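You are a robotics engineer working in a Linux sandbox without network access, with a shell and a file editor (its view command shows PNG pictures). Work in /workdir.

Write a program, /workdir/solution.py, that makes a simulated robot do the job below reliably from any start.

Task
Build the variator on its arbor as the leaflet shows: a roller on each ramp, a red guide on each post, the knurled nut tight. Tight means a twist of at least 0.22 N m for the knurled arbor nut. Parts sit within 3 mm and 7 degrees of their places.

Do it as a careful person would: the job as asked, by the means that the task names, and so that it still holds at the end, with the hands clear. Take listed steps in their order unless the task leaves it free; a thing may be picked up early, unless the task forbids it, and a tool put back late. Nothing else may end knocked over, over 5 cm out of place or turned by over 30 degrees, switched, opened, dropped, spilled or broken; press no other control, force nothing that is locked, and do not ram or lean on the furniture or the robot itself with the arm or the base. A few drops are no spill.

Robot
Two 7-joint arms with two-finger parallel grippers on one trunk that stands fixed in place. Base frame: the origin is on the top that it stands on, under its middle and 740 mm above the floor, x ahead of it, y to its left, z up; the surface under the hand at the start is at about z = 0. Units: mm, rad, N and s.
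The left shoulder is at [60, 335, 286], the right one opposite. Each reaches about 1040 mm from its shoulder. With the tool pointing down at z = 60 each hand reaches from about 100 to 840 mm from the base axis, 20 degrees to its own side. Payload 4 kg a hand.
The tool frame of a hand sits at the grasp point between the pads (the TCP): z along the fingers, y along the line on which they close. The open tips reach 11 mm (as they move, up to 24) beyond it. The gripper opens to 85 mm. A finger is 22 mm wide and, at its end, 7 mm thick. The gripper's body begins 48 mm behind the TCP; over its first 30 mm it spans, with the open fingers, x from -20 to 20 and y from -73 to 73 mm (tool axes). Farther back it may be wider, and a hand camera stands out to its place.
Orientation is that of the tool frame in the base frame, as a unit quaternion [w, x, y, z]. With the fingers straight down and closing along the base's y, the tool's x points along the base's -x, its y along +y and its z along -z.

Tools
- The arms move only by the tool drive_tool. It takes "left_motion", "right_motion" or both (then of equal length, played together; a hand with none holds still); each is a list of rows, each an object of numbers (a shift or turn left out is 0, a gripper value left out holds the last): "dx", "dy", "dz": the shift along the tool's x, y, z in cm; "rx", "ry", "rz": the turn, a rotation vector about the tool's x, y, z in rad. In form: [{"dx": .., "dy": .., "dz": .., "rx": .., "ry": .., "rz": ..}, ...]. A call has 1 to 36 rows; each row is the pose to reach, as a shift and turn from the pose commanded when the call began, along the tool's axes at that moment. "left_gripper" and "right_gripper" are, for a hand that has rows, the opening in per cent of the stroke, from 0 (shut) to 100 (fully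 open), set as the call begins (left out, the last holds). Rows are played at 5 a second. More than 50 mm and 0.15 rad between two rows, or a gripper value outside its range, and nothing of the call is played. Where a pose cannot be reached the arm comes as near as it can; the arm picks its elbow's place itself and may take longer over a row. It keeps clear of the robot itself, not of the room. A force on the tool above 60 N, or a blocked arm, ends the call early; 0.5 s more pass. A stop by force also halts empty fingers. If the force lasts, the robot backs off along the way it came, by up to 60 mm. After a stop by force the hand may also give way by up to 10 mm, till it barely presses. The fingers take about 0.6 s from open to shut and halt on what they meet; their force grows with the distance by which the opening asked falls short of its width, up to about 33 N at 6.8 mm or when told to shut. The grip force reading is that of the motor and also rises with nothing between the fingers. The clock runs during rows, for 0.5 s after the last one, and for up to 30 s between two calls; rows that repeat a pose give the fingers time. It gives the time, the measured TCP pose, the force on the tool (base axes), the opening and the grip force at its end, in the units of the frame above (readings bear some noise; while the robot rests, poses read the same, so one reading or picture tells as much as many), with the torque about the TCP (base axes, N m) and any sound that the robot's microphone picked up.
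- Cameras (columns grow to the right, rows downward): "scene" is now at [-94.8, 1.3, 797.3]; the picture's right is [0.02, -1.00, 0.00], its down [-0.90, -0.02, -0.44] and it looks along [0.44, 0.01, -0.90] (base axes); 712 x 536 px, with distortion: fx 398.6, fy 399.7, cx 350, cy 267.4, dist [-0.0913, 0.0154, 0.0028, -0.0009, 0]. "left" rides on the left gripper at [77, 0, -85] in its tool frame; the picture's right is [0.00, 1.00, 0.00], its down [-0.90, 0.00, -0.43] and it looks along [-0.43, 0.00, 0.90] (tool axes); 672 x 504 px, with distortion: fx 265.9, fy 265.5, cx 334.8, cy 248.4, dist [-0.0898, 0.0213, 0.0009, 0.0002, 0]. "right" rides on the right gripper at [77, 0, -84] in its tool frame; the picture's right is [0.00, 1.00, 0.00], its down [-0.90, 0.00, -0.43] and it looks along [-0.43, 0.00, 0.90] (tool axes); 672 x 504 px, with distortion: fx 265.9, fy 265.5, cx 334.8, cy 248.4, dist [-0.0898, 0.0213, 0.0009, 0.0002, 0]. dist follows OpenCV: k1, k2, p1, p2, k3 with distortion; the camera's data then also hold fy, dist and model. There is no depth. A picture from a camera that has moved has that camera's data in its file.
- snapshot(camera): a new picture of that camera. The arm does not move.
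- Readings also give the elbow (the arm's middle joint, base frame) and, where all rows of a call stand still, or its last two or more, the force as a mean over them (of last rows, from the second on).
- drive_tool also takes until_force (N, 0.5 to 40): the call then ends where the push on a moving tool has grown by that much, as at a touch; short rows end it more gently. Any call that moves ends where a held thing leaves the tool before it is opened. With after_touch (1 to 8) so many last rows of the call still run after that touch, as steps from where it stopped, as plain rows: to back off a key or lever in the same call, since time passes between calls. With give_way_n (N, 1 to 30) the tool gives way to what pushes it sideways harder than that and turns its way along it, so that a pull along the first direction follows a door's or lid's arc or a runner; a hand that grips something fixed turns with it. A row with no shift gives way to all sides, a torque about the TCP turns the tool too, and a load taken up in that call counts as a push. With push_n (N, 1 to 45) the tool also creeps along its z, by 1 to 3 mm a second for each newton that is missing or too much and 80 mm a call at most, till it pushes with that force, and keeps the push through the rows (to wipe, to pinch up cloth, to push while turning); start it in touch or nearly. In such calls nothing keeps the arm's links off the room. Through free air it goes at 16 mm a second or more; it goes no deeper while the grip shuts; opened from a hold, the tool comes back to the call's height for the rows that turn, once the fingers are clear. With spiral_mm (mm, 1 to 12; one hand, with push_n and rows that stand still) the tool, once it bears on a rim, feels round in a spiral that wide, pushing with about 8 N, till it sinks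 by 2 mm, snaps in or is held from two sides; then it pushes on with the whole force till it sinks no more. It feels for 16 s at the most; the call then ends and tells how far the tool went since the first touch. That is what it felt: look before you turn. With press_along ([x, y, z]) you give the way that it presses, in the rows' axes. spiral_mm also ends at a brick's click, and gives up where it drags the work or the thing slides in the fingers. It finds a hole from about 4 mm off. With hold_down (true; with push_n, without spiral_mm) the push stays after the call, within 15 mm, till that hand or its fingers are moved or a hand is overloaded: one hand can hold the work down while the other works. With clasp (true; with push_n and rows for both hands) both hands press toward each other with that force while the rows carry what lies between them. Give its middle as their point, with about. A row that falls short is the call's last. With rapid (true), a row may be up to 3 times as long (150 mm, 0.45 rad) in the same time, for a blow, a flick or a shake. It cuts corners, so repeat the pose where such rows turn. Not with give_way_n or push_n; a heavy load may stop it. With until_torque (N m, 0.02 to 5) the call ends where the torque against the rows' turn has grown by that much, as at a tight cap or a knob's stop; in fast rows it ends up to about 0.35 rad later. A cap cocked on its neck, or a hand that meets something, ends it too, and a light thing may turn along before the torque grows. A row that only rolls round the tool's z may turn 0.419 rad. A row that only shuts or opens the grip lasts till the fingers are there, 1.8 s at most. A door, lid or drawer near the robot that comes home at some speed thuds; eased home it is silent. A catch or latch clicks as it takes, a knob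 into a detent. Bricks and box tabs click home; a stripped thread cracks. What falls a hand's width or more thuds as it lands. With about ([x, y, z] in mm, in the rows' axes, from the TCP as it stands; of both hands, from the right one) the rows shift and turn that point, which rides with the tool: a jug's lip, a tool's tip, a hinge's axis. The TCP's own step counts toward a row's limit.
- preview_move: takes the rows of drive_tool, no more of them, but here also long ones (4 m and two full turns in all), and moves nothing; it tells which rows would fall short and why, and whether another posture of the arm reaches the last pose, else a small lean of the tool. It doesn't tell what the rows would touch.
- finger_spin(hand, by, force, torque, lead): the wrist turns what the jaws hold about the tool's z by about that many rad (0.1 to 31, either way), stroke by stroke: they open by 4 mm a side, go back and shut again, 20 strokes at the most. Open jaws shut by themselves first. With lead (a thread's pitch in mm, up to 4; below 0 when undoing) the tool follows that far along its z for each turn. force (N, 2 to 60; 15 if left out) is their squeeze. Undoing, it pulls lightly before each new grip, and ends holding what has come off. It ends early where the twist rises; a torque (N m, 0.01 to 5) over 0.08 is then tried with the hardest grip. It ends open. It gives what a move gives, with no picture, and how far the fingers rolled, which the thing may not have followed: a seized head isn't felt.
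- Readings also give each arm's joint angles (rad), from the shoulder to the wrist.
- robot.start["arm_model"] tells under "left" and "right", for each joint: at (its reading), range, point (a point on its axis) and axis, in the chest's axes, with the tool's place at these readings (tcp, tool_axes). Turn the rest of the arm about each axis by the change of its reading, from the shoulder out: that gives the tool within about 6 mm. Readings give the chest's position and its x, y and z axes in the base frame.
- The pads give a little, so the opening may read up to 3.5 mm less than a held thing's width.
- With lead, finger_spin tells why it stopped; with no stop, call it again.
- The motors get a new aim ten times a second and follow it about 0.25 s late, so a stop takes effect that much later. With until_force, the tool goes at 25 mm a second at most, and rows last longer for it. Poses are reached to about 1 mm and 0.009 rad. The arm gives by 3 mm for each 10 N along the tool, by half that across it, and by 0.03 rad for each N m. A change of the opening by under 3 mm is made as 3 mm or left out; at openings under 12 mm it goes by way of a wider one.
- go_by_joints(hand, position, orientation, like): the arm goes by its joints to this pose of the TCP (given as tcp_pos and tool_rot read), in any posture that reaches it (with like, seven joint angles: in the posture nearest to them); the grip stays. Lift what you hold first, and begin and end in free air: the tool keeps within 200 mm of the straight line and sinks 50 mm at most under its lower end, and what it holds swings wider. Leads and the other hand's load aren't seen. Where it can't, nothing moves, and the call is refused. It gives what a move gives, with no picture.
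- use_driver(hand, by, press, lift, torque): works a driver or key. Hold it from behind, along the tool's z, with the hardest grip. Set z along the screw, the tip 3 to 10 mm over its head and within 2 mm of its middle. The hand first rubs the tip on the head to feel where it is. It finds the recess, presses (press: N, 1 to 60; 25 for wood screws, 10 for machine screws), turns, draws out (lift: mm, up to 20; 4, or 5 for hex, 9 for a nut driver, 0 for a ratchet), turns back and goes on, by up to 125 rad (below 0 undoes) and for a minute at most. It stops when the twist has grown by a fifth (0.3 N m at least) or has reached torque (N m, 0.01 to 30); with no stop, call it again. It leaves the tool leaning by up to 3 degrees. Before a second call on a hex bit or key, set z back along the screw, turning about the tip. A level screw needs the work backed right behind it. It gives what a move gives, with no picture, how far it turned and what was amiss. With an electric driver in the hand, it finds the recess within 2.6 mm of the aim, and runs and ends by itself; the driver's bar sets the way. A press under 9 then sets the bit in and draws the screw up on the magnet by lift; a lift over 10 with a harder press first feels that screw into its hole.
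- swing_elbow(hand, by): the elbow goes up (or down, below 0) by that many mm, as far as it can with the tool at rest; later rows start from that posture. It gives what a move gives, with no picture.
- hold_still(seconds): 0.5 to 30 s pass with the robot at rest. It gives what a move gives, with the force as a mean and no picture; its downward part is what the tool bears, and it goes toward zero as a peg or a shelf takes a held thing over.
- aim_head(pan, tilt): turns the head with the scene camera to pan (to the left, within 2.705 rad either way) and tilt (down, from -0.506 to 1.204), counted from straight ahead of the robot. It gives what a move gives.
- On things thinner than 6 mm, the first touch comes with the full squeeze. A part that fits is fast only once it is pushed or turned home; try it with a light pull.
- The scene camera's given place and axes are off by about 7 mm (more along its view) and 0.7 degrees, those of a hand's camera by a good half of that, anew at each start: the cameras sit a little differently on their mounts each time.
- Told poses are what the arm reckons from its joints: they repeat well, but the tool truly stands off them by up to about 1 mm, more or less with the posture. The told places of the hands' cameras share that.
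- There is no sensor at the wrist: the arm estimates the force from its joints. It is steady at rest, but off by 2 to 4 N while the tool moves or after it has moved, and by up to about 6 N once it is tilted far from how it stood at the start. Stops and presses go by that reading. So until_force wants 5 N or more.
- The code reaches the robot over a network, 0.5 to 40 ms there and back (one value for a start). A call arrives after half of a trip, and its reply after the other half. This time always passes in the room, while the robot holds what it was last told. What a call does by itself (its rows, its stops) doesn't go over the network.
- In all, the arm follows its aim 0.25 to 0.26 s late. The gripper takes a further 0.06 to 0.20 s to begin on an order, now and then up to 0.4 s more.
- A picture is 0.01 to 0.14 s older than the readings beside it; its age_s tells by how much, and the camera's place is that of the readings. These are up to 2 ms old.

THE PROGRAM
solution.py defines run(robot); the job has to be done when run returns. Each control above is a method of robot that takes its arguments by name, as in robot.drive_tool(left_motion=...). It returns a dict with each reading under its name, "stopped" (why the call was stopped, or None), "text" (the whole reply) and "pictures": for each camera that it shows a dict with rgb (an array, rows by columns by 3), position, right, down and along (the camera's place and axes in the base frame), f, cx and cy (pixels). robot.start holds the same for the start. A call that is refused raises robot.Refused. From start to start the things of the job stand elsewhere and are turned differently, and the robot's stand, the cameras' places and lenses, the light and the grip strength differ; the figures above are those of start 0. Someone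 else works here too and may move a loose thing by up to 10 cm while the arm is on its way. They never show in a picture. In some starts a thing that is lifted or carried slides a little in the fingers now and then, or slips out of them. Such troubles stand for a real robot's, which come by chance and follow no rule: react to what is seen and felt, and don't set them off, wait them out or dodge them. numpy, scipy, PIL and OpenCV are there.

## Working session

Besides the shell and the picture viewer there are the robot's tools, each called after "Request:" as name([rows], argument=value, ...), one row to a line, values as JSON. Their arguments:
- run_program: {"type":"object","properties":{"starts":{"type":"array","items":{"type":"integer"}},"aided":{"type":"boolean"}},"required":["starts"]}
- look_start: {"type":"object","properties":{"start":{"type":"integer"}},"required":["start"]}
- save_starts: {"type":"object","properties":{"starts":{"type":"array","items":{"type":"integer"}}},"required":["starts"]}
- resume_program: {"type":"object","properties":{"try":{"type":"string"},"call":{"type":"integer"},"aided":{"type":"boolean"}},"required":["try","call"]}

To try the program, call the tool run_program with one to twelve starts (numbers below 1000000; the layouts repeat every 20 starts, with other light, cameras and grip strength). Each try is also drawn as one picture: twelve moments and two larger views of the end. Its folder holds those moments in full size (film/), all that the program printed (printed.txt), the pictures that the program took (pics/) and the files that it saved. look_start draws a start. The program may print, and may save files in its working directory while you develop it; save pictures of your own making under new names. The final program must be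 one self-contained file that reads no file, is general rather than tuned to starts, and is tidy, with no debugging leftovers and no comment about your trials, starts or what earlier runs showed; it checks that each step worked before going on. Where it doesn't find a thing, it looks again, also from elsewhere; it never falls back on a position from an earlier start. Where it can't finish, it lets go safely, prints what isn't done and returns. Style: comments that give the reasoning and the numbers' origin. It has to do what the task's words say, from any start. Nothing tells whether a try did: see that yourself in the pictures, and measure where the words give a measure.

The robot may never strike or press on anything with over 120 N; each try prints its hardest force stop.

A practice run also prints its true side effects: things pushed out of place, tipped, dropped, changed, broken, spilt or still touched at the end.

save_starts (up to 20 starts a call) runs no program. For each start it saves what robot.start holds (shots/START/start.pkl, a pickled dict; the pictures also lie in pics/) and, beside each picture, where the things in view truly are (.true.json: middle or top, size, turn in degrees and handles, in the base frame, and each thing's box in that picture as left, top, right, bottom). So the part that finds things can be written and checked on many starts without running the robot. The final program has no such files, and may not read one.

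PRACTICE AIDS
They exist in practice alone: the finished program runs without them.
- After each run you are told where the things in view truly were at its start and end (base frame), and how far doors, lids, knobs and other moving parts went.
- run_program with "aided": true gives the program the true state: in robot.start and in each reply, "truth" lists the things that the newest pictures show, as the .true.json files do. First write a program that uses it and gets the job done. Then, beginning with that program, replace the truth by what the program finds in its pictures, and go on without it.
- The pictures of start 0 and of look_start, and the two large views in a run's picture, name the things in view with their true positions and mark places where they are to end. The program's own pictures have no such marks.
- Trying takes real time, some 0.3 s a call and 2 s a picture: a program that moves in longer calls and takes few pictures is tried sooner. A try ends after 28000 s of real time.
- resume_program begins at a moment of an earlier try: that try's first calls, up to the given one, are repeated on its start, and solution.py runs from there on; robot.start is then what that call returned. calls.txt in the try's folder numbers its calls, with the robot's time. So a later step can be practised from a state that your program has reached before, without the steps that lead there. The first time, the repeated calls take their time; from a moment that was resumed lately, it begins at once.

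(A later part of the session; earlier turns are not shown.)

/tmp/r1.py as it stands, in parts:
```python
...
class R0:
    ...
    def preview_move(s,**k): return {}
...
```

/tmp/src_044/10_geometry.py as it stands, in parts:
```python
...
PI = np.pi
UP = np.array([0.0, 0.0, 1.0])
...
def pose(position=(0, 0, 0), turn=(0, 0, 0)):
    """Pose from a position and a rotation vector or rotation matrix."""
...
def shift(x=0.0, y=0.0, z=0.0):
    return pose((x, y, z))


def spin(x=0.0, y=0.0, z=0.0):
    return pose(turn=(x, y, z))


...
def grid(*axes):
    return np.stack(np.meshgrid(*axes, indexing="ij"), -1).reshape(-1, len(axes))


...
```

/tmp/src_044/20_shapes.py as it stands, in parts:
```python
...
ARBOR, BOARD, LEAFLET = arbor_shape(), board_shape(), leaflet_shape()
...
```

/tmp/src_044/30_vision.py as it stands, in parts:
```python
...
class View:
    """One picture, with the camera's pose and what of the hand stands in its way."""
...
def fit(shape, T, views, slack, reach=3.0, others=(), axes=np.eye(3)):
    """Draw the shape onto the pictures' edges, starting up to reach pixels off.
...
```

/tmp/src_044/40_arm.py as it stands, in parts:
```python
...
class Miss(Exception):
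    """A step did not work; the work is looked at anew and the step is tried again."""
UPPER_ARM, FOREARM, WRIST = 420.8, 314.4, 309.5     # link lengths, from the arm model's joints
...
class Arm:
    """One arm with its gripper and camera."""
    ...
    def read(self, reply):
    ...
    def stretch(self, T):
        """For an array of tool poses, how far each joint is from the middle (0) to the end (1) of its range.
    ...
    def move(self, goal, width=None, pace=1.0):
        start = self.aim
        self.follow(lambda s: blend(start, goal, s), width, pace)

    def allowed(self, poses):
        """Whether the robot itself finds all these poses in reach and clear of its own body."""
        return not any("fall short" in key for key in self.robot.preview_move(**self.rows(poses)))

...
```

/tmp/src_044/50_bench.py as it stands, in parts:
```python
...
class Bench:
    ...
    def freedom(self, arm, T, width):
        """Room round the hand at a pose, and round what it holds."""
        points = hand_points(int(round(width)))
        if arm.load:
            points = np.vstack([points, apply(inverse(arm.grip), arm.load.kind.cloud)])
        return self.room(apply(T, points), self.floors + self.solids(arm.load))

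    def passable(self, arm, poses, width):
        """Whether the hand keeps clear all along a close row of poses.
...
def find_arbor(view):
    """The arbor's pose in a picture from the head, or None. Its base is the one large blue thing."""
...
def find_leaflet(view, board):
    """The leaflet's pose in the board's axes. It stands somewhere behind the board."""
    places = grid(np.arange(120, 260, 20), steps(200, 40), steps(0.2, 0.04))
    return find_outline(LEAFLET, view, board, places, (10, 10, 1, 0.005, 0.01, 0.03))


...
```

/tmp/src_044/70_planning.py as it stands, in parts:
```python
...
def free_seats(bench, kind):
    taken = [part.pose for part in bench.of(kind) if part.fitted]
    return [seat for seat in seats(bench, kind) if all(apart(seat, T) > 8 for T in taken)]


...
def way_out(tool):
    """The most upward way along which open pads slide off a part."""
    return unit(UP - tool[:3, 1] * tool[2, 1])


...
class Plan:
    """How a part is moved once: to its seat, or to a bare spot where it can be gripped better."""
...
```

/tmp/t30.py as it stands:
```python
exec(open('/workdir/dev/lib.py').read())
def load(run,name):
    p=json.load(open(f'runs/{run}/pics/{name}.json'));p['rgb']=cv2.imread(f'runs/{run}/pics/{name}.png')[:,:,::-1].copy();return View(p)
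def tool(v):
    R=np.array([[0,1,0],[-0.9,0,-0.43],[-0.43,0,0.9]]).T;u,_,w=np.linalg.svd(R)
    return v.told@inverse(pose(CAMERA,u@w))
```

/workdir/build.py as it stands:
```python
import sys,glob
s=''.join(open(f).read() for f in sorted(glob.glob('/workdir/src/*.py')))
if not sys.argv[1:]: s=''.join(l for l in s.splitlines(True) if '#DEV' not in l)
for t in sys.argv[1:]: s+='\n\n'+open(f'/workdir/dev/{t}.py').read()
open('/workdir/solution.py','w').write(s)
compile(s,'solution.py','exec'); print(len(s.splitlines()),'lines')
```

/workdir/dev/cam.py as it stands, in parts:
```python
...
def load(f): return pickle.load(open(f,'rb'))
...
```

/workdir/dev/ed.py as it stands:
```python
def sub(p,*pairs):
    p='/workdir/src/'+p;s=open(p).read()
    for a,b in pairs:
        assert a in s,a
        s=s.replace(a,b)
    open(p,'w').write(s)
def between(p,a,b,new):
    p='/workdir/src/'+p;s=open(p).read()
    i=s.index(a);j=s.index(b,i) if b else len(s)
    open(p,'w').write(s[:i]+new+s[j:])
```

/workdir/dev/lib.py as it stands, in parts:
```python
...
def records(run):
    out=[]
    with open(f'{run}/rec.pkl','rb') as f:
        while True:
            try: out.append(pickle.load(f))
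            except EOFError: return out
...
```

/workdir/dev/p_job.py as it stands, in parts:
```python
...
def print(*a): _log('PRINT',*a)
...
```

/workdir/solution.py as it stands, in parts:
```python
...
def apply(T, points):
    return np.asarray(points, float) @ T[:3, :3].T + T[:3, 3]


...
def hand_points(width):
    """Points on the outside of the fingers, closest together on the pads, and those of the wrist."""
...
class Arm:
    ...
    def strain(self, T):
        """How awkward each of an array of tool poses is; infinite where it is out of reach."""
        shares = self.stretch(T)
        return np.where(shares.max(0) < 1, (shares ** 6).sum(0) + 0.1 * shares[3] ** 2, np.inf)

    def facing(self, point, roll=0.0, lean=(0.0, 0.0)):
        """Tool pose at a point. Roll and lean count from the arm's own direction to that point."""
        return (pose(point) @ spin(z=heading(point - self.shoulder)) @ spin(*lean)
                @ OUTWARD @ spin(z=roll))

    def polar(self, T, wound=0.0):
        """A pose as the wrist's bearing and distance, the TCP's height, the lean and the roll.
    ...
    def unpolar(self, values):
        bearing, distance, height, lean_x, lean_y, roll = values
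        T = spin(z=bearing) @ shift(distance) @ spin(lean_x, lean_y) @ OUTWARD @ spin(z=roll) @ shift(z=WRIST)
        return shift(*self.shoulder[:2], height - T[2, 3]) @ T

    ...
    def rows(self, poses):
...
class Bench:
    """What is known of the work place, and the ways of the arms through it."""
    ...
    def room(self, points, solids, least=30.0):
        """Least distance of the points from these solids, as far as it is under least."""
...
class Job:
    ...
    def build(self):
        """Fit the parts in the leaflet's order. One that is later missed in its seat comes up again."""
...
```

View /workdir/pics/a.png

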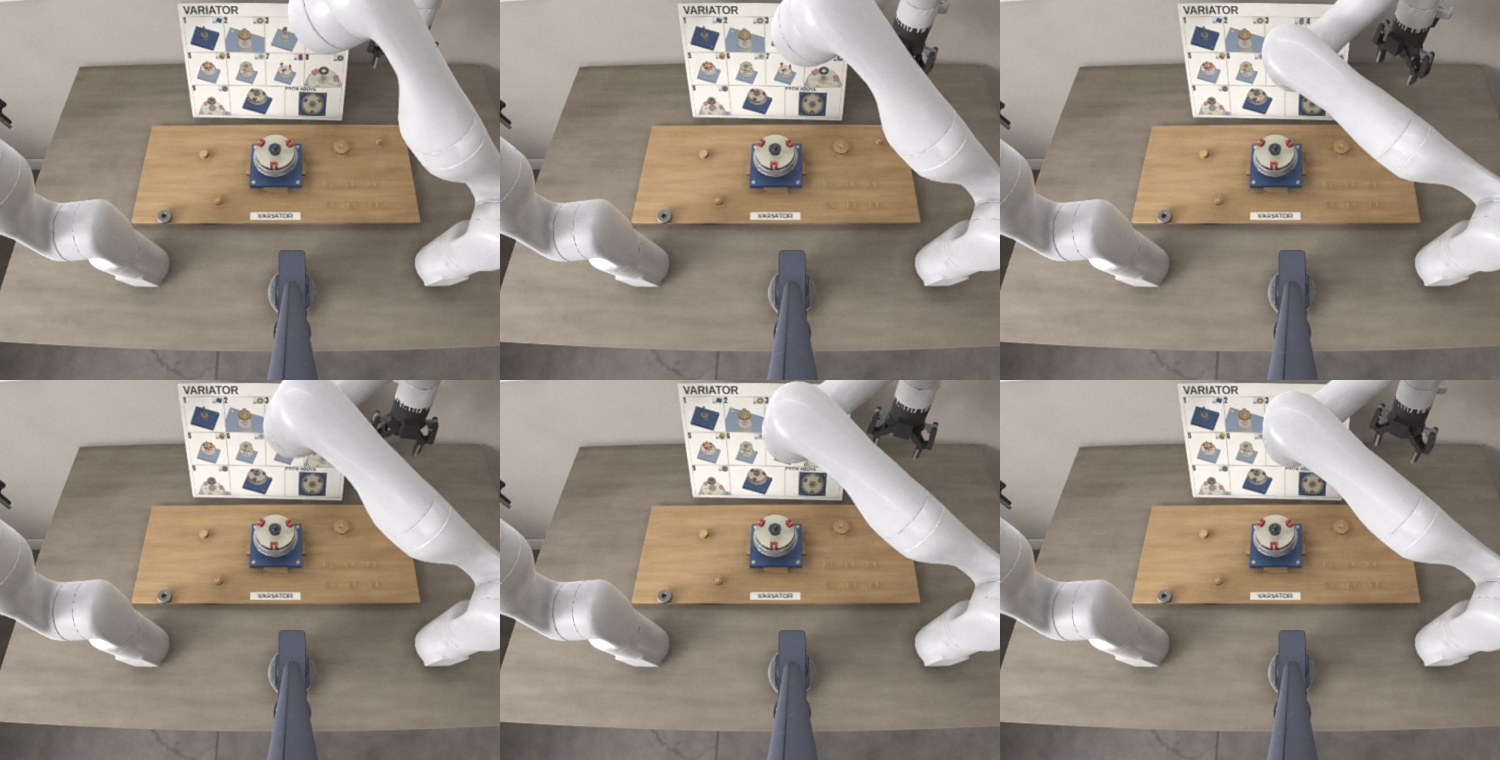

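```bash
cd /workdir && cat > dev/p_probe.py <<'E'
def _run(robot):
    robot.start={**_START,**robot.hold_still(seconds=0.5)}
    b=Bench(robot);arm=b.arms[1]
    _print('left',robot.start['left_tcp_pos'],robot.start['left_elbow'],robot.start['left_joint angles'])
    for p in [(173,305,60),(200,305,60),(230,305,60),(173,250,60),(173,200,60),(130,200,60),(260,340,60)]:
      for roll,lean in [(0,(0,0)),(1.2,(0,0)),(-1.2,(0,0)),(0,(0.3,0)),(0,(-0.3,0)),(0,(0,-0.3))]:
        goal=arm.facing(np.array(p,float),roll,lean)
        a,c=arm.posture,arm.polar(goal)
        poses=np.array([arm.unpolar(a+(c-a)*s) for s in np.linspace(0,1,21)[1:]])
        r=robot.preview_move(**arm.rows(poses))
        k=[k for k in r if 'fall short' in k]
        _print(p,roll,lean,'strain %.1f'%arm.strain(goal[None])[0],'aloof %.0f'%b.room(apply(goal,hand_points(85)),b.body,200),(k[0][-60:],str(r[k[0]])[-130:]) if k else 'ok')
E
python build.py rec p_probe && python - <<'E'
import pickle
st=pickle.load(open('/workdir/shots/7/start.pkl','rb'))
open('/workdir/solution.py','a').write('\n_START=%r\n'%{k:st[k] for k in ('arm_model','chest position')})
print(st['arm_model']['left'])
E
```

```text
2206 lines
{'at': [0.12601, 0.38886, -0.55449, 1.49313, 0.20769, 1.31825, 2.44241], 'range': [[-3.05433, 3.05433], [-2.19911, 2.19911], [-3.05433, 3.05433], [0.03491, 2.53073], [-3.05433, 3.05433], [-2.04204, 2.04204], [-3.05433, 3.05433]], 'point': [[60.0, 330.0, -128.3], [60.7, 335.3, 0.0], [140.6, 331.6, 194.7], [216.0, 316.6, 390.7], [366.7, 181.8, 339.9], [445.1, 115.6, 313.5], [445.0, 115.5, 146.0]], 'axis': [[0.0, 0.0, -1.0], [0.1257, 0.9921, 0.0], [0.3761, -0.0476, 0.9254], [0.5902, 0.7822, -0.1996], [0.7413, -0.623, -0.2496], [0.6434, 0.7655, 0.0], [0.0003, -0.0002, -1.0]], 'slides': [False, False,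 False, False, False, False, False], 'tcp': [445.1, 115.5, 4.0], 'tool_axes': [[-1.0, -0.0003, -0.0003], [-0.0003, 1.0, -0.0002], [0.0003, -0.0002, -1.0]]}
```

Request:
resume_program(try="044_start247", call=6)

```text
start 247: the program crashed; ended at 102 s after 86 calls; force stops 0; side effects: none; picture: runs/045_start247/film.png
truly, at the start (base frame, mm): brass spacer middle [215.0, 180.0, 23.0], turned -90.0 degrees; drive boss middle [216.0, 129.0, 29.0], turned 54.0 degrees; variator pulley middle [345.0, 230.0, 33.0], turned -90.0 degrees; roller weight middle [205.0, -90.0, 21.0], turned -90.0 degrees; roller weight middle [205.0, -145.0, 21.0], turned -90.0 degrees; roller weight middle [205.0, -200.0, 21.0], turned -90.0 degrees; roller weight middle [260.0, -90.0, 21.0], turned -90.0 degrees; roller weight middle [260.0, -145.0, 21.0], turned -90.0 degrees; roller weight middle [260.0, -200.0, 21.0], turned -90.0 degrees; ramp plate middle [365.0, -130.0, 26.0], turned -90.0 degrees; slide guide middle [142.0, -290.0, 9.0], turned -102.0 degrees; slide guide middle [341.0, -297.0, 21.0], turned -20.0 degrees; slide guide middle [467.0, -226.0, 9.0], turned 80.0 degrees; arbor washer middle [385.0, -235.0, 22.0], turned -90.0 degrees; knurled arbor nut middle [173.0, 305.0, 20.0], turned -3.0 degrees; variator leaflet middle [563.0, 66.0, 133.0], turned -92.0 degrees
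truly, at the end (base frame, mm): brass spacer middle [215.0, 180.0, 23.0], turned -90.0 degrees; drive boss middle [216.0, 129.0, 29.0], turned 54.0 degrees; variator pulley middle [345.0, 230.0, 33.0], turned -90.0 degrees; roller weight middle [205.0, -90.0, 21.0], turned -90.0 degrees; roller weight middle [205.0, -145.0, 21.0], turned -90.0 degrees; roller weight middle [205.0, -200.0, 21.0], turned -90.0 degrees; roller weight middle [260.0, -90.0, 21.0], turned -90.0 degrees; roller weight middle [260.0, -145.0, 21.0], turned -90.0 degrees; roller weight middle [260.0, -200.0, 21.0], turned -90.0 degrees; ramp plate middle [365.0, -130.0, 26.0], turned -90.0 degrees; slide guide middle [142.0, -290.0, 9.0], turned -102.0 degrees; slide guide middle [341.0, -297.0, 21.0], turned -20.0 degrees; slide guide middle [467.0, -226.0, 9.0], turned 80.0 degrees; arbor washer middle [385.0, -235.0, 22.0], turned -90.0 degrees; knurled arbor nut middle [173.0, 305.0, 20.0], turned -3.0 degrees
Traceback (most recent call last):
  File "solution.py", line 2155, in run
    job.build()
    ~~~~~~~~~^^
  File "solution.py", line 2137, in build
    _checkpoint(self)  #DEV
    ^^^^^^^^^^^
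NameError: name '_checkpoint' is not defined. Did you mean: 'breakpoint'?
```

```bash
cd /workdir && cat > dev/mk.py <<'E'
# python dev/mk.py START tail...: builds a stand-alone experiment for resume_program
import sys,os,pickle
os.system('python build.py rec p_job '+' '.join(sys.argv[2:]))
st=pickle.load(open(f'/workdir/shots/{int(sys.argv[1])%20}/start.pkl','rb'))
open('/workdir/solution.py','a').write('\n_START=%r\n'%{k:st[k] for k in ('arm_model','chest position')})
E
python dev/mk.py 247 p_probe
```

```text
2252 lines
```

Request:
resume_program(try="044_start247", call=6)

```text
start 247: the program ran to its end; ended at 21 s after 43 calls; force stops 0; side effects: none; picture: runs/046_start247/film.png
truly, at the start (base frame, mm): brass spacer middle [215.0, 180.0, 23.0], turned -90.0 degrees; drive boss middle [216.0, 129.0, 29.0], turned 54.0 degrees; variator pulley middle [345.0, 230.0, 33.0], turned -90.0 degrees; roller weight middle [205.0, -90.0, 21.0], turned -90.0 degrees; roller weight middle [205.0, -145.0, 21.0], turned -90.0 degrees; roller weight middle [205.0, -200.0, 21.0], turned -90.0 degrees; roller weight middle [260.0, -90.0, 21.0], turned -90.0 degrees; roller weight middle [260.0, -145.0, 21.0], turned -90.0 degrees; roller weight middle [260.0, -200.0, 21.0], turned -90.0 degrees; ramp plate middle [365.0, -130.0, 26.0], turned -90.0 degrees; slide guide middle [142.0, -290.0, 9.0], turned -102.0 degrees; slide guide middle [341.0, -297.0, 21.0], turned -20.0 degrees; slide guide middle [467.0, -226.0, 9.0], turned 80.0 degrees; arbor washer middle [385.0, -235.0, 22.0], turned -90.0 degrees; knurled arbor nut middle [173.0, 305.0, 20.0], turned -3.0 degrees; variator leaflet middle [563.0, 66.0, 133.0], turned -92.0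 degrees
truly, at the end (base frame, mm): brass spacer middle [215.0, 180.0, 23.0], turned -90.0 degrees; drive boss middle [216.0, 129.0, 29.0], turned 54.0 degrees; variator pulley middle [345.0, 230.0, 33.0], turned -90.0 degrees; roller weight middle [205.0, -90.0, 21.0], turned -90.0 degrees; roller weight middle [205.0, -145.0, 21.0], turned -90.0 degrees; roller weight middle [205.0, -200.0, 21.0], turned -90.0 degrees; roller weight middle [260.0, -90.0, 21.0], turned -90.0 degrees; roller weight middle [260.0, -145.0, 21.0], turned -90.0 degrees; roller weight middle [260.0, -200.0, 21.0], turned -90.0 degrees; ramp plate middle [365.0, -130.0, 26.0], turned -90.0 degrees; slide guide middle [142.0, -290.0, 9.0], turned -102.0 degrees; slide guide middle [341.0, -297.0, 21.0], turned -20.0 degrees; slide guide middle [467.0, -226.0, 9.0], turned 80.0 degrees; arbor washer middle [385.0, -235.0, 22.0], turned -90.0 degrees; knurled arbor nut middle [173.0, 305.0, 20.0], turned -3.0 degrees
] rad about the base axes)')
(200, 305, 60) 0 (0.3, 0) strain 0.3 aloof 32 ok
(200, 305, 60) 0 (-0.3, 0) strain 0.8 aloof -24 ('right hand would fall short', 'ad; no clear posture reaches the last pose from here; it does with the tool turned by [0.052, 0.262, 0.0] rad about the base axes)')
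(200, 305, 60) 0 (0, -0.3) strain 0.4 aloof 21 ok
(230, 305, 60) 0 (0, 0) strain 0.5 aloof 50 ok
(230, 305, 60) 1.2 (0, 0) strain 0.5 aloof 82 ok
(230, 305, 60) -1.2 (0, 0) strain 0.5 aloof 14 ok
(230, 305, 60) 0 (0.3, 0) strain 0.3 aloof 60 ok
(230, 305, 60) 0 (-0.3, 0) strain 0.7 aloof -3 ('right hand would fall short', 'rad; no clear posture reaches the last pose from here; it does with the tool turned by [0.07, 0.244, 0.0] rad about the base axes)')
(230, 305, 60) 0 (0, -0.3) strain 0.3 aloof 50 ok
(173, 250, 60) 0 (0, 0) strain 0.4 aloof 17 ok
(173, 250, 60) 1.2 (0, 0) strain 0.4 aloof 33 ok
(173, 250, 60) -1.2 (0, 0) strain 0.4 aloof -11 ('right hand would fall short', 'd; no clear posture reaches the last pose from here; it does with the tool turned by [-0.052, 0.262, 0.0] rad about the base axes)')
(173, 250, 60) 0 (0.3, 0) strain 0.2 aloof 26 ok
(173, 250, 60) 0 (-0.3, 0) strain 0.8 aloof -20 ('right hand would fall short', 'ad; no clear posture reaches the last pose from here; it does with the tool turned by [0.052, 0.262, 0.0] rad about the base axes)')
(173, 250, 60) 0 (0, -0.3) strain 0.5 aloof 22 ok
(173, 200, 60) 0 (0, 0) strain 0.4 aloof 45 ok
(173, 200, 60) 1.2 (0, 0) strain 0.4 aloof 54 ok
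(173, 200, 60) -1.2 (0, 0) strain 0.4 aloof 17 ok
(173, 200, 60) 0 (0.3, 0) strain 0.2 aloof 64 ok
(173, 200, 60) 0 (-0.3, 0) strain 0.7 aloof -3 ok
(173, 200, 60) 0 (0, -0.3) strain 0.7 aloof 50 ok
(130, 200, 60) 0 (0, 0) strain 0.5 aloof -3 ok
(130, 200, 60) 1.2 (0, 0) strain 0.5 aloof 24 ok
(130, 200, 60) -1.2 (0, 0) strain 0.5 aloof -6 ok
(130, 200, 60) 0 (0.3, 0) strain 0.2 aloof 22 ok
(130, 200, 60) 0 (-0.3, 0) strain inf aloof -28 ('right hand would fall short', 'ad; no clear posture reaches the last pose from here; it does with the tool turned by [0.035, 0.262, 0.0] rad about the base axes)')
(130, 200, 60) 0 (0, -0.3) strain 0.9 aloof 15 ok
(260, 340, 60) 0 (0, 0) strain 0.9 aloof 77 ok
(260, 340, 60) 1.2 (0, 0) strain 0.9 aloof 111 ok
(260, 340, 60) -1.2 (0, 0) strain 0.9 aloof 52 ok
(260, 340, 60) 0 (0.3, 0) strain 0.9 aloof 87 ok
(260, 340, 60) 0 (-0.3, 0) strain 1.2 aloof 30 ok
(260, 340, 60) 0 (0, -0.3) strain 0.3 aloof 69 ok
calls 43 real 16 s cpu 1 s
```

```bash
cd /workdir && cut -c1-110 runs/046_start247/printed.txt | head -14; python - <<'E'
exec(open('/workdir/dev/lib.py').read())
R=records('runs/046_start247')
for r in R[2:5]: print(r[2].get('text')[:700])
E
```

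```text
left [230.4, 579.8, 286.3] [62.9, 338.0, 707.1] [-0.339, 0.003, 0.651, 1.929, -0.005, 1.211, 0.023]
(173, 305, 60) 0 (0, 0) strain 0.5 aloof -5 ('right hand would fall short', 'ad; no clear posture reaches the 
(173, 305, 60) 1.2 (0, 0) strain 0.6 aloof 27 ok
(173, 305, 60) -1.2 (0, 0) strain 0.6 aloof -37 ('right hand would fall short', 'ad; no clear posture reaches 
(173, 305, 60) 0 (0.3, 0) strain 0.3 aloof 5 ('right hand would fall short', 'ad; no clear posture reaches the
(173, 305, 60) 0 (-0.3, 0) strain 0.9 aloof -39 ('right hand would fall short', 'ow 20 (row 20: the arm would 
(173, 305, 60) 0 (0, -0.3) strain 0.5 aloof -5 ('right hand would fall short', '; no clear posture reaches the
(200, 305, 60) 0 (0, 0) strain 0.5 aloof 21 ok
(200, 305, 60) 1.2 (0, 0) strain 0.5 aloof 53 ok
(200, 305, 60) -1.2 (0, 0) strain 0.5 aloof -16 ('right hand would fall short', 'rad; no clear posture reaches
(200, 305, 60) 0 (0.3, 0) strain 0.3 aloof 32 ok
(200, 305, 60) 0 (-0.3, 0) strain 0.8 aloof -24 ('right hand would fall short', 'ad; no clear posture reaches 
(200, 305, 60) 0 (0, -0.3) strain 0.4 aloof 21 ok
(230, 305, 60) 0 (0, 0) strain 0.5 aloof 50 ok
right hand would fall short: row 20 (row 20: the arm would meet the robot's body; short by 18.0 mm and 0.035 rad; no clear posture reaches the last pose from here; it does with the tool turned by [0.087, 0.524, 0.0] rad about the base axes)
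every row is in reach
right hand would fall short: row 20 (row 20: the arm would meet the robot's body; short by 37.0 mm and 0.087 rad; no clear posture reaches the last pose from here; it does with the tool turned by [0.279, 0.454, 0.0] rad about the base axes)
```

```bash
cd /workdir && cat > /tmp/t51.py <<'E'
exec(open('/tmp/t30.py').read())
import time
class Fake:
    def __init__(s,k): s.start=pickle.load(open(f'shots/{k}/start.pkl','rb'))
    def preview_move(s,**k): return {}
def mk(k):
    b=Bench(Fake(k));st=b.arms[0].robot.start
    v=View(st['pictures']['scene'])
    return b,v
def bench247():
    b=Bench(Fake(7));v=load('044_start247','010_scene');A=find_arbor(v)
    ruler=fit(BOARD,A,[v],(3,3,15,.01,.01,.02),6);L=find_leaflet(v,ruler)
    b.arbor=b.board=A;b.leaflet=A@L
    return b
def put(arm,T,w=0.0):
    arm.aim=arm.tcp=T;arm.wound=w
def follow(self,path,width=None,pace=1):
    w=self.wound
    for s in np.linspace(0,1,21): w=self.polar(path(s),w)[5]
    put(self,path(1),w)
Arm.follow=follow
E
cat > /tmp/t52.py <<'E'
exec(open('/tmp/t51.py').read())
b=bench247();print(b.arbor[:3,3],b.leaflet[:3,3]);arm=b.arms[1]
T=tool(load('044_start247','625_right'));put(arm,T);print(arm.posture,arm.stretch(T[None]).T,b.freedom(arm,T,25))
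park=arm.facing(arm.shoulder+(170,arm.side*250,0))
bearing,_,_,_,_,roll=(arm.posture+arm.polar(park))/2
for goal in (park,arm.unpolar((bearing,420,200,0,0,roll))):
  a,c=arm.posture,arm.polar(goal);print(a,c)
  for rise,draw in grid([0,25,60,110,170],[0,.5,1]):
    def path(s):
        values=a+(c-a)*s*s*(3-2*s);values[1:3]+=np.sin(PI*s)*np.array([draw*(450-values[1]),rise]);return arm.unpolar(values)
    P=np.array([path(s) for s in np.linspace(0,1,101)])
    f=[b.freedom(arm,S,25) for S in P[::4]]
    print(rise,draw,arm.stretch(P).max(1),b.passable(arm,P,25),'%.0f'%min(f),np.argmin(f)*4)
E
python /tmp/t52.py
```

```text
[312.34  36.26   0.  ] [470.97  65.15  -0.21]
[  0.91 664.19  47.71   0.64  -0.82  -0.66] [[0.78 0.58 0.82 0.78 0.54 0.  ]] 25.735850639353657
[  0.91 664.19  47.71   0.64  -0.82  -0.66] [ -0.97 302.32 285.9   -0.     0.     0.  ]
0.0 0.0 [0.78 0.67 0.82 0.78 0.72 0.51] False -93 40
0.0 0.5 [0.78 0.72 0.92 0.88 0.72 0.51] False -59 44
0.0 1.0 [0.78 0.75 1.03 0.98 0.72 0.51] False -33 48
25.0 0.0 [0.78 0.65 0.82 0.78 0.72 0.51] False -93 40
25.0 0.5 [0.78 0.7  0.91 0.86 0.72 0.51] False -59 44
25.0 1.0 [0.78 0.73 1.01 0.96 0.72 0.51] False -33 48
60.0 0.0 [0.78 0.63 0.82 0.78 0.72 0.51] False -93 40
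60.0 0.5 [0.78 0.68 0.89 0.85 0.72 0.51] False -59 44
60.0 1.0 [0.78 0.71 0.99 0.94 0.72 0.51] False -33 48
110.0 0.0 [0.78 0.6  0.82 0.78 0.72 0.51] False -93 40
110.0 0.5 [0.78 0.65 0.86 0.83 0.72 0.51] False -59 44
110.0 1.0 [0.78 0.68 0.96 0.91 0.72 0.51] False -33 48
170.0 0.0 [0.78 0.58 0.82 0.78 0.72 0.51] False -93 40
170.0 0.5 [0.78 0.62 0.84 0.81 0.72 0.51] False -59 44
170.0 1.0 [0.78 0.65 0.92 0.88 0.72 0.51] False -33 48
[  0.91 664.19  47.71   0.64  -0.82  -0.66] [ -0.03 420.   200.    -0.     0.    -0.33]
0.0 0.0 [0.78 0.65 0.82 0.78 0.54 0.  ] False -30 52
0.0 0.5 [0.78 0.73 0.91 0.88 0.54 0.  ] False -30 56
0.0 1.0 [0.78 0.78 1.03 0.99 0.54 0.  ] False -30 56
25.0 0.0 [0.78 0.63 0.82 0.78 0.54 0.  ] False -30 60
25.0 0.5 [0.78 0.71 0.9  0.86 0.54 0.  ] False -30 60
25.0 1.0 [0.78 0.75 1.02 0.97 0.54 0.  ] False -30 56
60.0 0.0 [0.78 0.61 0.82 0.78 0.54 0.  ] False -30 36
60.0 0.5 [0.78 0.68 0.88 0.85 0.54 0.  ] False -30 44
60.0 1.0 [0.78 0.73 0.99 0.95 0.54 0.  ] False -20 56
110.0 0.0 [0.78 0.59 0.82 0.78 0.54 0.  ] False -30 32
110.0 0.5 [0.78 0.65 0.86 0.83 0.54 0.  ] False -22 48
110.0 1.0 [0.78 0.69 0.96 0.92 0.54 0.  ] False 1 60
170.0 0.0 [0.78 0.58 0.82 0.78 0.54 0.  ] False -28 32
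170.0 0.5 [0.78 0.62 0.84 0.81 0.54 0.  ] False 4 60
170.0 1.0 [0.78 0.66 0.92 0.88 0.54 0.  ] True 21 68
```

```bash
cd /workdir && cat > /tmp/t53.py <<'E'
exec(open('/tmp/t51.py').read())
b=bench247();rng=np.random.default_rng(1);n=0;bad=[0,0,0];t=time.process_time();prev=None
while n<120:
    arm=b.arms[n//60]
    p=np.array([rng.uniform(100,560),rng.uniform(-560,560),rng.uniform(45,80)])
    a=rng.uniform(0,2*PI);l=rng.choice([0,.5,.8,1.0])
    T=arm.facing(p,rng.uniform(-2.2,2.2),(l*np.cos(a),l*np.sin(a)))
    if arm.strain(T[None])[0]>2 or b.freedom(arm,T,25)<20 or b.room(apply(T,hand_points(85)),b.body,32)<25: continue
    n+=1;park=arm.facing(arm.shoulder+(170,arm.side*250,0));b.active=arm
    for k,(A,B) in enumerate([(park,T),(T,park),(T,arm.facing(b.arbor[:3,3]+150*UP,rng.uniform(-2,2)))]):
        put(arm,A)
        try: b.travel(arm,B,25)
        except Miss: bad[k]+=1;print(n,k,arm.name,p.round(),l,arm.polar(T))
print(bad,time.process_time()-t)
E
sed -i 's/^Arm.follow=follow/Arm.follow=follow\n_A0=Arm.__init__\ndef _A1(s,*a): _A0(s,*a);s.width=25\nArm.__init__=_A1/' /tmp/t51.py
python /tmp/t53.py | tail -22
python - <<'E'
exec(open('/workdir/dev/ed.py').read())
between('50_bench.py','    def route(self','    def park(self','''    def arches(self, arm, a, b, width):
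        """The arches from one posture to another that are in reach and clear, the lowest first."""
        # An arm that stands beyond a limit may go on from there, and a wound wrist may unwind.
        limits = np.maximum(arm.stretch(arm.unpolar(a)[None]), 1) + 0.05
        limits[3] += abs(a[5]) > 2.4
        # An arch may also draw the wrist toward 450 mm from the foot, away from the leaflet and the trunk.
        for rise, draw in sorted(grid([0, 25, 60, 110, 170], [0, 0.5, 1]), key=lambda arch: arch @ (1, 45)):
            def path(s):
                values = a + (b - a) * s * s * (3 - 2 * s)
                values[1:3] += np.sin(PI * s) * np.array([draw * (450 - values[1]), rise])
                return arm.unpolar(values)
            poses = np.array([path(s) for s in np.linspace(0, 1, 101)])
            if (arm.stretch(poses) < limits).all() and self.passable(arm, poses, width):
                yield path, poses

    def route(self, arm, end, width):
        """The lowest arch from the arm's posture to another that the robot allows, or None."""
        return next((path for path, poses in self.arches(arm, arm.posture, end, width) if arm.allowed(poses[5::5])), None)

    def travel(self, arm, goal, width=None):
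        """Take an arm to goal; one arm works at a time, so the other is parked first."""
        if self.active not in (None, arm):
            self.park(self.active)
        self.active, end, widest = arm, arm.polar(goal), max(arm.width, width or 0)
        path = self.route(arm, end, widest)
        # Where no single arch does it, the way is split at an easy posture high above the bench.
        for distance, share in product((420, 340) * (path is None), (0.5, 0.15, 0.85)):
            bearing, *_, roll = arm.posture + share * (end - arm.posture)
            between = np.array([bearing, distance, 200, 0, 0, roll])
            first = any(self.arches(arm, between, end, widest)) and self.route(arm, between, widest)
            if first:
                arm.follow(first)
                path = self.route(arm, end, widest)
                break
        if path is None:
            arm.barred.append(goal)
            raise Miss(f"no clear way for the {arm.name} arm")
        arm.follow(path, width)

''')
E
python /tmp/t53.py | tail -22
```

```text
13 0 left [ 502. -408.   73.] 1.0 [ -0.85 638.99  72.71  -0.61  -0.79  -1.9 ]
13 1 left [ 502. -408.   73.] 1.0 [ -0.85 638.99  72.71  -0.61  -0.79  -1.9 ]
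57 0 left [ 529. -200.   65.] 0.5 [ -1.06 698.23  64.63   0.5    0.02   0.54]
57 1 left [ 529. -200.   65.] 0.5 [ -1.06 698.23  64.63   0.5    0.02   0.54]
64 0 right [534. 472.  64.] 1.0 [  1.17 694.58  64.36  -0.48  -0.88  -0.51]
64 1 right [534. 472.  64.] 1.0 [  1.17 694.58  64.36  -0.48  -0.88  -0.51]
119 0 right [ 488. -376.   73.] 1.0 [  0.54 377.27  73.14  -0.99   0.13   2.82]
[4, 3, 0] 50.775821681000004
57 0 left [ 529. -200.   65.] 0.5 [ -1.06 698.23  64.63   0.5    0.02   0.54]
57 1 left [ 529. -200.   65.] 0.5 [ -1.06 698.23  64.63   0.5    0.02   0.54]
119 0 right [ 488. -376.   73.] 1.0 [  0.54 377.27  73.14  -0.99   0.13   2.82]
[2, 1, 0] 61.303068713
```

```bash
cd /workdir && sed -i 's/(0.5, 0.15, 0.85))/(0.5, 0, 1))/' src/50_bench.py && sed -i 's/while n<120/while n<300/; s/n\/\/60/n\/\/150/' /tmp/t53.py && python /tmp/t53.py | tail; cat >> /tmp/t52.py <<'E'
E
cat > /tmp/t52.py <<'E'
exec(open('/tmp/t51.py').read())
b=bench247();arm=b.arms[1]
T=tool(load('044_start247','625_right'));put(arm,T);b.active=arm;b.park(arm);print('ok')
E
python /tmp/t52.py
```

```text
[0, 0, 0] 140.248076694
ok
```

```bash
cd /workdir && cat > dev/p_probe.py <<'E'
def _run(robot):
    robot.start={**_START,**robot.hold_still(seconds=0.5)}
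    b=Bench(robot);arm=b.arms[1]
    for p in [(173,305,70),(173,305,38),(185,305,70),(200,330,70),(160,270,70)]:
      s=''
      for roll in np.arange(-0.52,2.5,0.26):
        goal=arm.facing(np.array(p,float),roll)
        a,c=arm.posture,arm.polar(goal)
        def path(s):
            v=a+(c-a)*s*s*(3-2*s);v[2]+=110*np.sin(PI*s);return arm.unpolar(v)
        r=robot.preview_move(**arm.rows([path(s) for s in np.linspace(0,1,21)[1:]]))
        k=[k for k in r if 'fall short' in k]
        s+=' %.1f:%.0f:%s'%(roll,b.room(apply(goal,hand_points(85)),b.body,200),r[k[0]].split('(')[0]+r[k[0]].split('short by')[1][:6] if k else 'ok')
      _print(p,s)
E
python dev/mk.py 247 p_probe
```

```text
2258 lines
```

Request:
resume_program(try="044_start247", call=6)

```text
start 247: the program ran to its end; ended at 21 s after 61 calls; force stops 0; side effects: none; picture: runs/047_start247/film.png
truly, at the start (base frame, mm): brass spacer middle [215.0, 180.0, 23.0], turned -90.0 degrees; drive boss middle [216.0, 129.0, 29.0], turned 54.0 degrees; variator pulley middle [345.0, 230.0, 33.0], turned -90.0 degrees; roller weight middle [205.0, -90.0, 21.0], turned -90.0 degrees; roller weight middle [205.0, -145.0, 21.0], turned -90.0 degrees; roller weight middle [205.0, -200.0, 21.0], turned -90.0 degrees; roller weight middle [260.0, -90.0, 21.0], turned -90.0 degrees; roller weight middle [260.0, -145.0, 21.0], turned -90.0 degrees; roller weight middle [260.0, -200.0, 21.0], turned -90.0 degrees; ramp plate middle [365.0, -130.0, 26.0], turned -90.0 degrees; slide guide middle [142.0, -290.0, 9.0], turned -102.0 degrees; slide guide middle [341.0, -297.0, 21.0], turned -20.0 degrees; slide guide middle [467.0, -226.0, 9.0], turned 80.0 degrees; arbor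 washer middle [385.0, -235.0, 22.0], turned -90.0 degrees; knurled arbor nut middle [173.0, 305.0, 20.0], turned -3.0 degrees; variator leaflet middle [563.0, 66.0, 133.0], turned -92.0 degrees
truly, at the end (base frame, mm): brass spacer middle [215.0, 180.0, 23.0], turned -90.0 degrees; drive boss middle [216.0, 129.0, 29.0], turned 54.0 degrees; variator pulley middle [345.0, 230.0, 33.0], turned -90.0 degrees; roller weight middle [205.0, -90.0, 21.0], turned -90.0 degrees; roller weight middle [205.0, -145.0, 21.0], turned -90.0 degrees; roller weight middle [205.0, -200.0, 21.0], turned -90.0 degrees; roller weight middle [260.0, -90.0, 21.0], turned -90.0 degrees; roller weight middle [260.0, -145.0, 21.0], turned -90.0 degrees; roller weight middle [260.0, -200.0, 21.0], turned -90.0 degrees; ramp plate middle [365.0, -130.0, 26.0], turned -90.0 degrees; slide guide middle [142.0, -290.0, 9.0], turned -102.0 degrees; slide guide middle [341.0, -297.0, 21.0], turned -20.0 degrees; slide guide middle [467.0, -226.0, 9.0], turned 80.0 degrees; arbor washer middle [385.0, -235.0, 22.0], turned -90.0 degrees; knurled arbor nut middle [173.0, 305.0, 20.0], turned -3.0 degrees
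(173, 305, 70)  -0.5:0:ok -0.3:-8:row 19, 20  6.0 m 0.0:-5:row 19, 20  8.0 m 0.3:-8:row 19, 20  10.0  0.5:-3:row 20  22.0  0.8:11:ok 1.0:26:ok 1.3:26:ok 1.6:27:ok 1.8:26:ok 2.1:27:ok 2.3:18:ok
(173, 305, 38)  -0.5:0:row 20  17.0  -0.3:-8:row 19, 20  6.0 m 0.0:-5:row 19, 20  9.0 m 0.3:-8:row 19, 20  10.0  0.5:-3:row 20  22.0  0.8:11:ok 1.0:26:ok 1.3:26:ok 1.6:27:ok 1.8:26:ok 2.1:27:ok 2.3:18:ok
(185, 305, 70)  -0.5:10:ok -0.3:4:row 20  11.0  0.0:7:row 20  12.0  0.3:4:row 20  12.0  0.5:9:ok 0.8:24:ok 1.0:38:ok 1.3:38:ok 1.6:39:ok 1.8:38:ok 2.1:38:ok 2.3:25:ok
(200, 330, 70)  -0.5:17:ok -0.3:19:ok 0.0:17:ok 0.3:20:ok 0.5:32:ok 0.8:49:ok 1.0:50:ok 1.3:51:ok 1.6:50:ok 1.8:51:ok 2.1:40:ok 2.3:24:ok
(160, 270, 70)  -0.5:-19:row 19, 20  12.0  -0.3:1:row 20  14.0  0.0:-6:row 20  23.0  0.3:-5:row 19, 20  8.0 m 0.5:-6:row 19, 20  8.0 m 0.8:-5:row 20  23.0  1.0:7:ok 1.3:25:ok 1.6:28:ok 1.8:27:ok 2.1:27:ok 2.3:28:ok
calls 61 real 22 s cpu 1 s
```

```bash
cd /workdir && cat > /tmp/t54.py <<'E'
exec(open('/tmp/t51.py').read())
b=bench247()
for p in b.parts[:-1]:
    p.pose=free_seats(b,p.kind)[0];p.fitted=True
nut=b.parts[-1];nut.pose=shift(173,305,19.5);b.active=b.arms[0]
spots=[np.array(s,float) for s in [(415,336,12),(300,250,12),(250,-250,12),(200,-130,12)]]
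for k in range(7):
    t=time.process_time();P=Plan(b,nut,spots);T=nut.pose@P.grip;H=pose(32*way_out(T))@T
    print(P.arm.name,'%.1f'%P.cost,P.seating,P.arm.polar(T),'aloof %.0f'%b.room(apply(H,hand_points(85)),b.body,200),'%.1f s'%(time.process_time()-t))
    P.arm.barred.append(H)
E
python /tmp/t54.py
```

```text
right 2.9 True [  1.39 644.86  38.04  -0.     0.     1.13] aloof 26 0.3 s
right 2.9 True [  1.39 644.86  38.04   0.     0.     1.66] aloof 27 0.3 s
right 3.6 True [  1.39 644.86  38.04   0.     0.     2.18] aloof 26 0.3 s
right 10.7 True [  1.39 644.86  38.04  -0.     0.     0.61] aloof 1 2.0 s
left 9.4 False [ -0.24 281.11  38.15   0.01   0.52   0.02] aloof 69 2.1 s
right 10.9 True [  1.39 644.86  38.04  -0.     0.     1.13] aloof 26 2.3 s
left 9.6 False [  0.06 273.36  38.15  -0.1    0.51  -0.2 ] aloof 50 2.1 s
```

```bash
cd /workdir && sed -i 's/,(173,305,38),(185,305,70),(200,330,70),(160,270,70)\]/,(185,305,70),(200,330,70),(160,270,70),(215,305,70)]/; s/^    b=Bench(robot);arm=b.arms\[1\]/&;_print(robot.start["left_joint angles"],robot.start["right_joint angles"])/' dev/p_probe.py && python dev/mk.py 247 p_probe
```

```text
2258 lines
```

Request:
resume_program(try="044_start247", call=780)

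```text
start 247: the program ran to its end; ended at 898 s after 61 calls; force stops 0; side effects: none; picture: runs/048_start247/film.png
truly, at the start (base frame, mm): brass spacer middle [215.0, 180.0, 23.0], turned -90.0 degrees; drive boss middle [216.0, 129.0, 29.0], turned 54.0 degrees; variator pulley middle [345.0, 230.0, 33.0], turned -90.0 degrees; roller weight middle [205.0, -90.0, 21.0], turned -90.0 degrees; roller weight middle [205.0, -145.0, 21.0], turned -90.0 degrees; roller weight middle [205.0, -200.0, 21.0], turned -90.0 degrees; roller weight middle [260.0, -90.0, 21.0], turned -90.0 degrees; roller weight middle [260.0, -145.0, 21.0], turned -90.0 degrees; roller weight middle [260.0, -200.0, 21.0], turned -90.0 degrees; ramp plate middle [365.0, -130.0, 26.0], turned -90.0 degrees; slide guide middle [142.0, -290.0, 9.0], turned -102.0 degrees; slide guide middle [341.0, -297.0, 21.0], turned -20.0 degrees; slide guide middle [467.0, -226.0, 9.0], turned 80.0 degrees; arbor washer middle [385.0, -235.0, 22.0], turned -90.0 degrees; knurled arbor nut middle [173.0, 305.0, 20.0], turned -3.0 degrees; variator leaflet middle [563.0, 66.0, 133.0], turned -92.0 degrees
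truly, at the end (base frame, mm): variator pulley middle [310.0, 40.0, 78.0], turned -92.0 degrees; roller weight middle [332.0, 52.0, 77.0], turned 29.0 degrees; roller weight middle [288.0, 27.0, 77.0], turned -152.0 degrees; roller weight middle [311.0, 65.0, 77.0], turned -90.0 degrees; roller weight middle [310.0, 15.0, 77.0], turned -92.0 degrees; ramp plate middle [310.0, 40.0, 96.0], turned -91.0 degrees; slide guide middle [329.0, 5.0, 94.0], turned -62.0 degrees; slide guide middle [331.0, 73.0, 94.0], turned 58.0 degrees; slide guide middle [272.0, 41.0, 94.0], turned 178.0 degrees; arbor washer middle [311.0, 40.0, 104.0], turned -67.0 degrees; knurled arbor nut middle [173.0, 305.0, 20.0], turned -3.0 degrees
59]
(173, 305, 70)  -0.5:0:ok -0.3:-8:row 19, 20  4.0 m 0.0:-5:row 19, 20  6.0 m 0.3:-8:row 19, 20  7.0 m 0.5:-3:row 19, 20  40.0  0.8:11:row 15, 16, 17, 18, 19, 20  23.0  1.0:26:row 13, 14, 15, 16, 17, 18, 19, 20  11.0  1.3:26:row 12, 13, 14, 15, 16, 17, 18, 19, 20  35.0  1.6:27:row 11, 12, 13, 14, 15, 16, 17, 18, 19, 20  32.0  1.8:26:row 10, 11, 12, 13, 14, 15, 16, 17, 18, 19, 20  12.0  2.1:27:row 10, 11, 12, 13, 14, 15, 16, 17, 18, 19, 20  65.0  2.3:18:row 9, 10, 11, 12, 13, 14, 15, 16, 17, 18, 19, 20  21.0 
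(185, 305, 70)  -0.5:10:ok -0.3:4:row 20  7.0 m 0.0:7:row 20  10.0  0.3:4:row 20  10.0  0.5:9:row 19, 20  37.0  0.8:24:row 15, 16, 17, 18, 19, 20  32.0  1.0:38:row 13, 14, 15, 16, 17, 18, 19, 20  13.0  1.3:38:row 12, 13, 14, 15, 16, 17, 18, 19, 20  36.0  1.6:39:row 11, 12, 13, 14, 15, 16, 17, 18, 19, 20  34.0  1.8:38:row 10, 11, 12, 13, 14, 15, 16, 17, 18, 19, 20  12.0  2.1:38:row 10, 11, 12, 13, 14, 15, 16, 17, 18, 19, 20  66.0  2.3:25:row 9, 10, 11, 12, 13, 14, 15, 16, 17, 18, 19, 20  21.0 
(200, 330, 70)  -0.5:17:ok -0.3:19:ok 0.0:17:ok 0.3:20:ok 0.5:32:row 17, 18, 19, 20  54.0  0.8:49:row 14, 15, 16, 17, 18, 19, 20  11.0  1.0:50:row 13, 14, 15, 16, 17, 18, 19, 20  59.0  1.3:51:row 12, 13, 14, 15, 16, 17, 18, 19, 20  72.0  1.6:50:row 11, 12, 13, 14, 15, 16, 17, 18, 19, 20  59.0  1.8:51:row 10, 11, 12, 13, 14, 15, 16, 17, 18, 19, 20  30.0  2.1:40:row 10, 11, 12, 13, 14, 15, 16, 17, 18, 19, 20  82.0  2.3:24:row 9, 10, 11, 12, 13, 14, 15, 16, 17, 18, 19, 20  32.0 
(160, 270, 70)  -0.5:-19:row 19, 20  8.0 m -0.3:1:row 20  7.0 m 0.0:-6:row 20  22.0  0.3:-5:row 19, 20  12.0  0.5:-6:row 18, 19, 20  16.0  0.8:-5:row 16, 17, 18, 19, 20  8.0 m 1.0:7:row 14, 15, 16, 17, 18, 19, 20  33.0  1.3:25:row 13, 14, 15, 16, 17, 18, 19, 20  80.0  1.6:28:row 12, 13, 14, 15, 16, 17, 18, 19, 20  90.0  1.8:27:row 11, 12, 13, 14, 15, 16, 17, 18, 19, 20  73.0  2.1:27:row 10, 11, 12, 13, 14, 15, 16, 17, 18, 19, 20  43.0  2.3:28:row 9, 10, 11, 12, 13, 14, 15, 16, 17, 18, 19, 20  7.0 m
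(215, 305, 70)  -0.5:35:ok -0.3:34:ok 0.0:36:ok 0.3:34:ok 0.5:41:row 18, 19, 20  26.0  0.8:55:row 15, 16, 17, 18, 19, 20  44.0  1.0:68:row 13, 14, 15, 16, 17, 18, 19, 20  24.0  1.3:67:row 12, 13, 14, 15, 16, 17, 18, 19, 20  45.0  1.6:68:row 11, 12, 13, 14, 15, 16, 17, 18, 19, 20  35.0  1.8:67:row 10, 11, 12, 13, 14, 15, 16, 17, 18, 19, 20  17.0  2.1:63:row 10, 11, 12, 13, 14, 15, 16, 17, 18, 19, 20  66.0  2.3:47:row 9, 10, 11, 12, 13, 14, 15, 16, 17, 18, 19, 20  26.0 
calls 61 real 35 s cpu 2 s
```

```bash
cd /workdir && head -1 runs/048_start247/printed.txt; python - <<'E'
exec(open('/workdir/dev/lib.py').read())
R=records('runs/048_start247')
print({k:v for k,v in R[0][2].items() if 'right' in k})
for r in R[7:11]: print(r[2].get('text')[:420])
E
```

```text
[-0.127, 0.009, 0.869, 1.93, -0.007, 1.213, 0.028] [0.346, 0.471, 1.868, 1.939, 2.679, -1.379, -2.459]
{'right_tcp_pos': [231.0, -581.1, 283.6], 'right_tool_rot': [-0.004, 0.885, -0.466, 0.0], 'right_force': [0.6, 0.4, -0.4], 'right_moment': [-0.12, 0.09, 0.0], 'right_width': 85.2, 'right_grasp_force': 0.0, 'right_joint angles': [0.346, 0.471, 1.868, 1.939, 2.679, -1.379, -2.459], 'right_elbow': [250.0, -276.0, 658.2]}
right hand would fall short: row 15, 16, 17, 18, 19, 20 (row 15: joint 6, 7 at its end (1 is at the shoulder); short by 23.0 mm and 0.017 rad; another posture of the arm reaches the last pose)
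right hand would fall short: row 13, 14, 15, 16, 17, 18, 19, 20 (row 13: joint 6, 7 at its end (1 is at the shoulder); short by 11.0 mm and 0.0 rad; another posture of the arm reaches the last pose)
right hand would fall short: row 12, 13, 14, 15, 16, 17, 18, 19, 20 (row 12: joint 6, 7 at its end (1 is at the shoulder); short by 35.0 mm and 0.017 rad; another posture of the arm reaches the last pose)
right hand would fall short: row 11, 12, 13, 14, 15, 16, 17, 18, 19, 20 (row 11: joint 6, 7 at its end (1 is at the shoulder); short by 32.0 mm and 0.017 rad; another posture of the arm reaches the last pose)
```

```bash
cd /workdir && cat > /tmp/t55.py <<'E'
exec(open('/workdir/dev/lib.py').read())
for f in sorted(glob.glob('runs/0[23]*/rec.pkl')):
    run=f[:-8];J={'left':[],'right':[]};E={'left':[],'right':[]}
    for name,kw,r in records(run):
        for h in J:
            if h+'_joint angles' in r: J[h].append(r[h+'_joint angles']);E[h].append(r[h+'_elbow'])
    if len(J['left'])>150: print(run[5:],len(J['left']),*['| j6 min %.2f j5 max %.2f j7 %.2f elbow %.0f'%(np.min(J[h],0)[5],np.abs(J[h]).max(0)[4],np.abs(J[h]).max(0)[6],np.min(E[h],0)[2]) for h in J])
E
python /tmp/t55.py
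cat > dev/p_probe.py <<'E'
def _run(robot):
    robot.start={**_START,**robot.hold_still(seconds=0.5)}
    b=Bench(robot);arm=b.arms[1]
    for lean in (0,-0.4,-0.7,-1.0):
        T=arm.facing(arm.shoulder+(170,arm.side*250,0))
        T=T@shift(z=-WRIST)@spin(y=-lean)@shift(z=WRIST)
        if lean: arm.move(T)
        *xyz,w=Rotation.from_matrix(T[:3,:3]).as_quat().tolist()
        try:
            r=robot.go_by_joints(hand='right',position=T[:3,3].tolist(),orientation=[w,*xyz],like=[0.97,0.1,0,1.93,0,1.2+lean,0])
            _print(lean,r['text'][:1200]);break
        except robot.Refused as e: _print(lean,T[:3,3],'refused',e)
E
python dev/mk.py 247 p_probe
```

```text
031_start202 425 | j6 min 0.34 j5 max 0.93 j7 2.37 elbow 464 | j6 min 0.28 j5 max 1.20 j7 2.71 elbow 237
031_start210 389 | j6 min 0.24 j5 max 0.66 j7 2.59 elbow 472 | j6 min 0.30 j5 max 1.03 j7 2.79 elbow 383
031_start213 373 | j6 min 0.11 j5 max 0.56 j7 2.53 elbow 456 | j6 min 0.24 j5 max 1.16 j7 2.65 elbow 443
2256 lines
```

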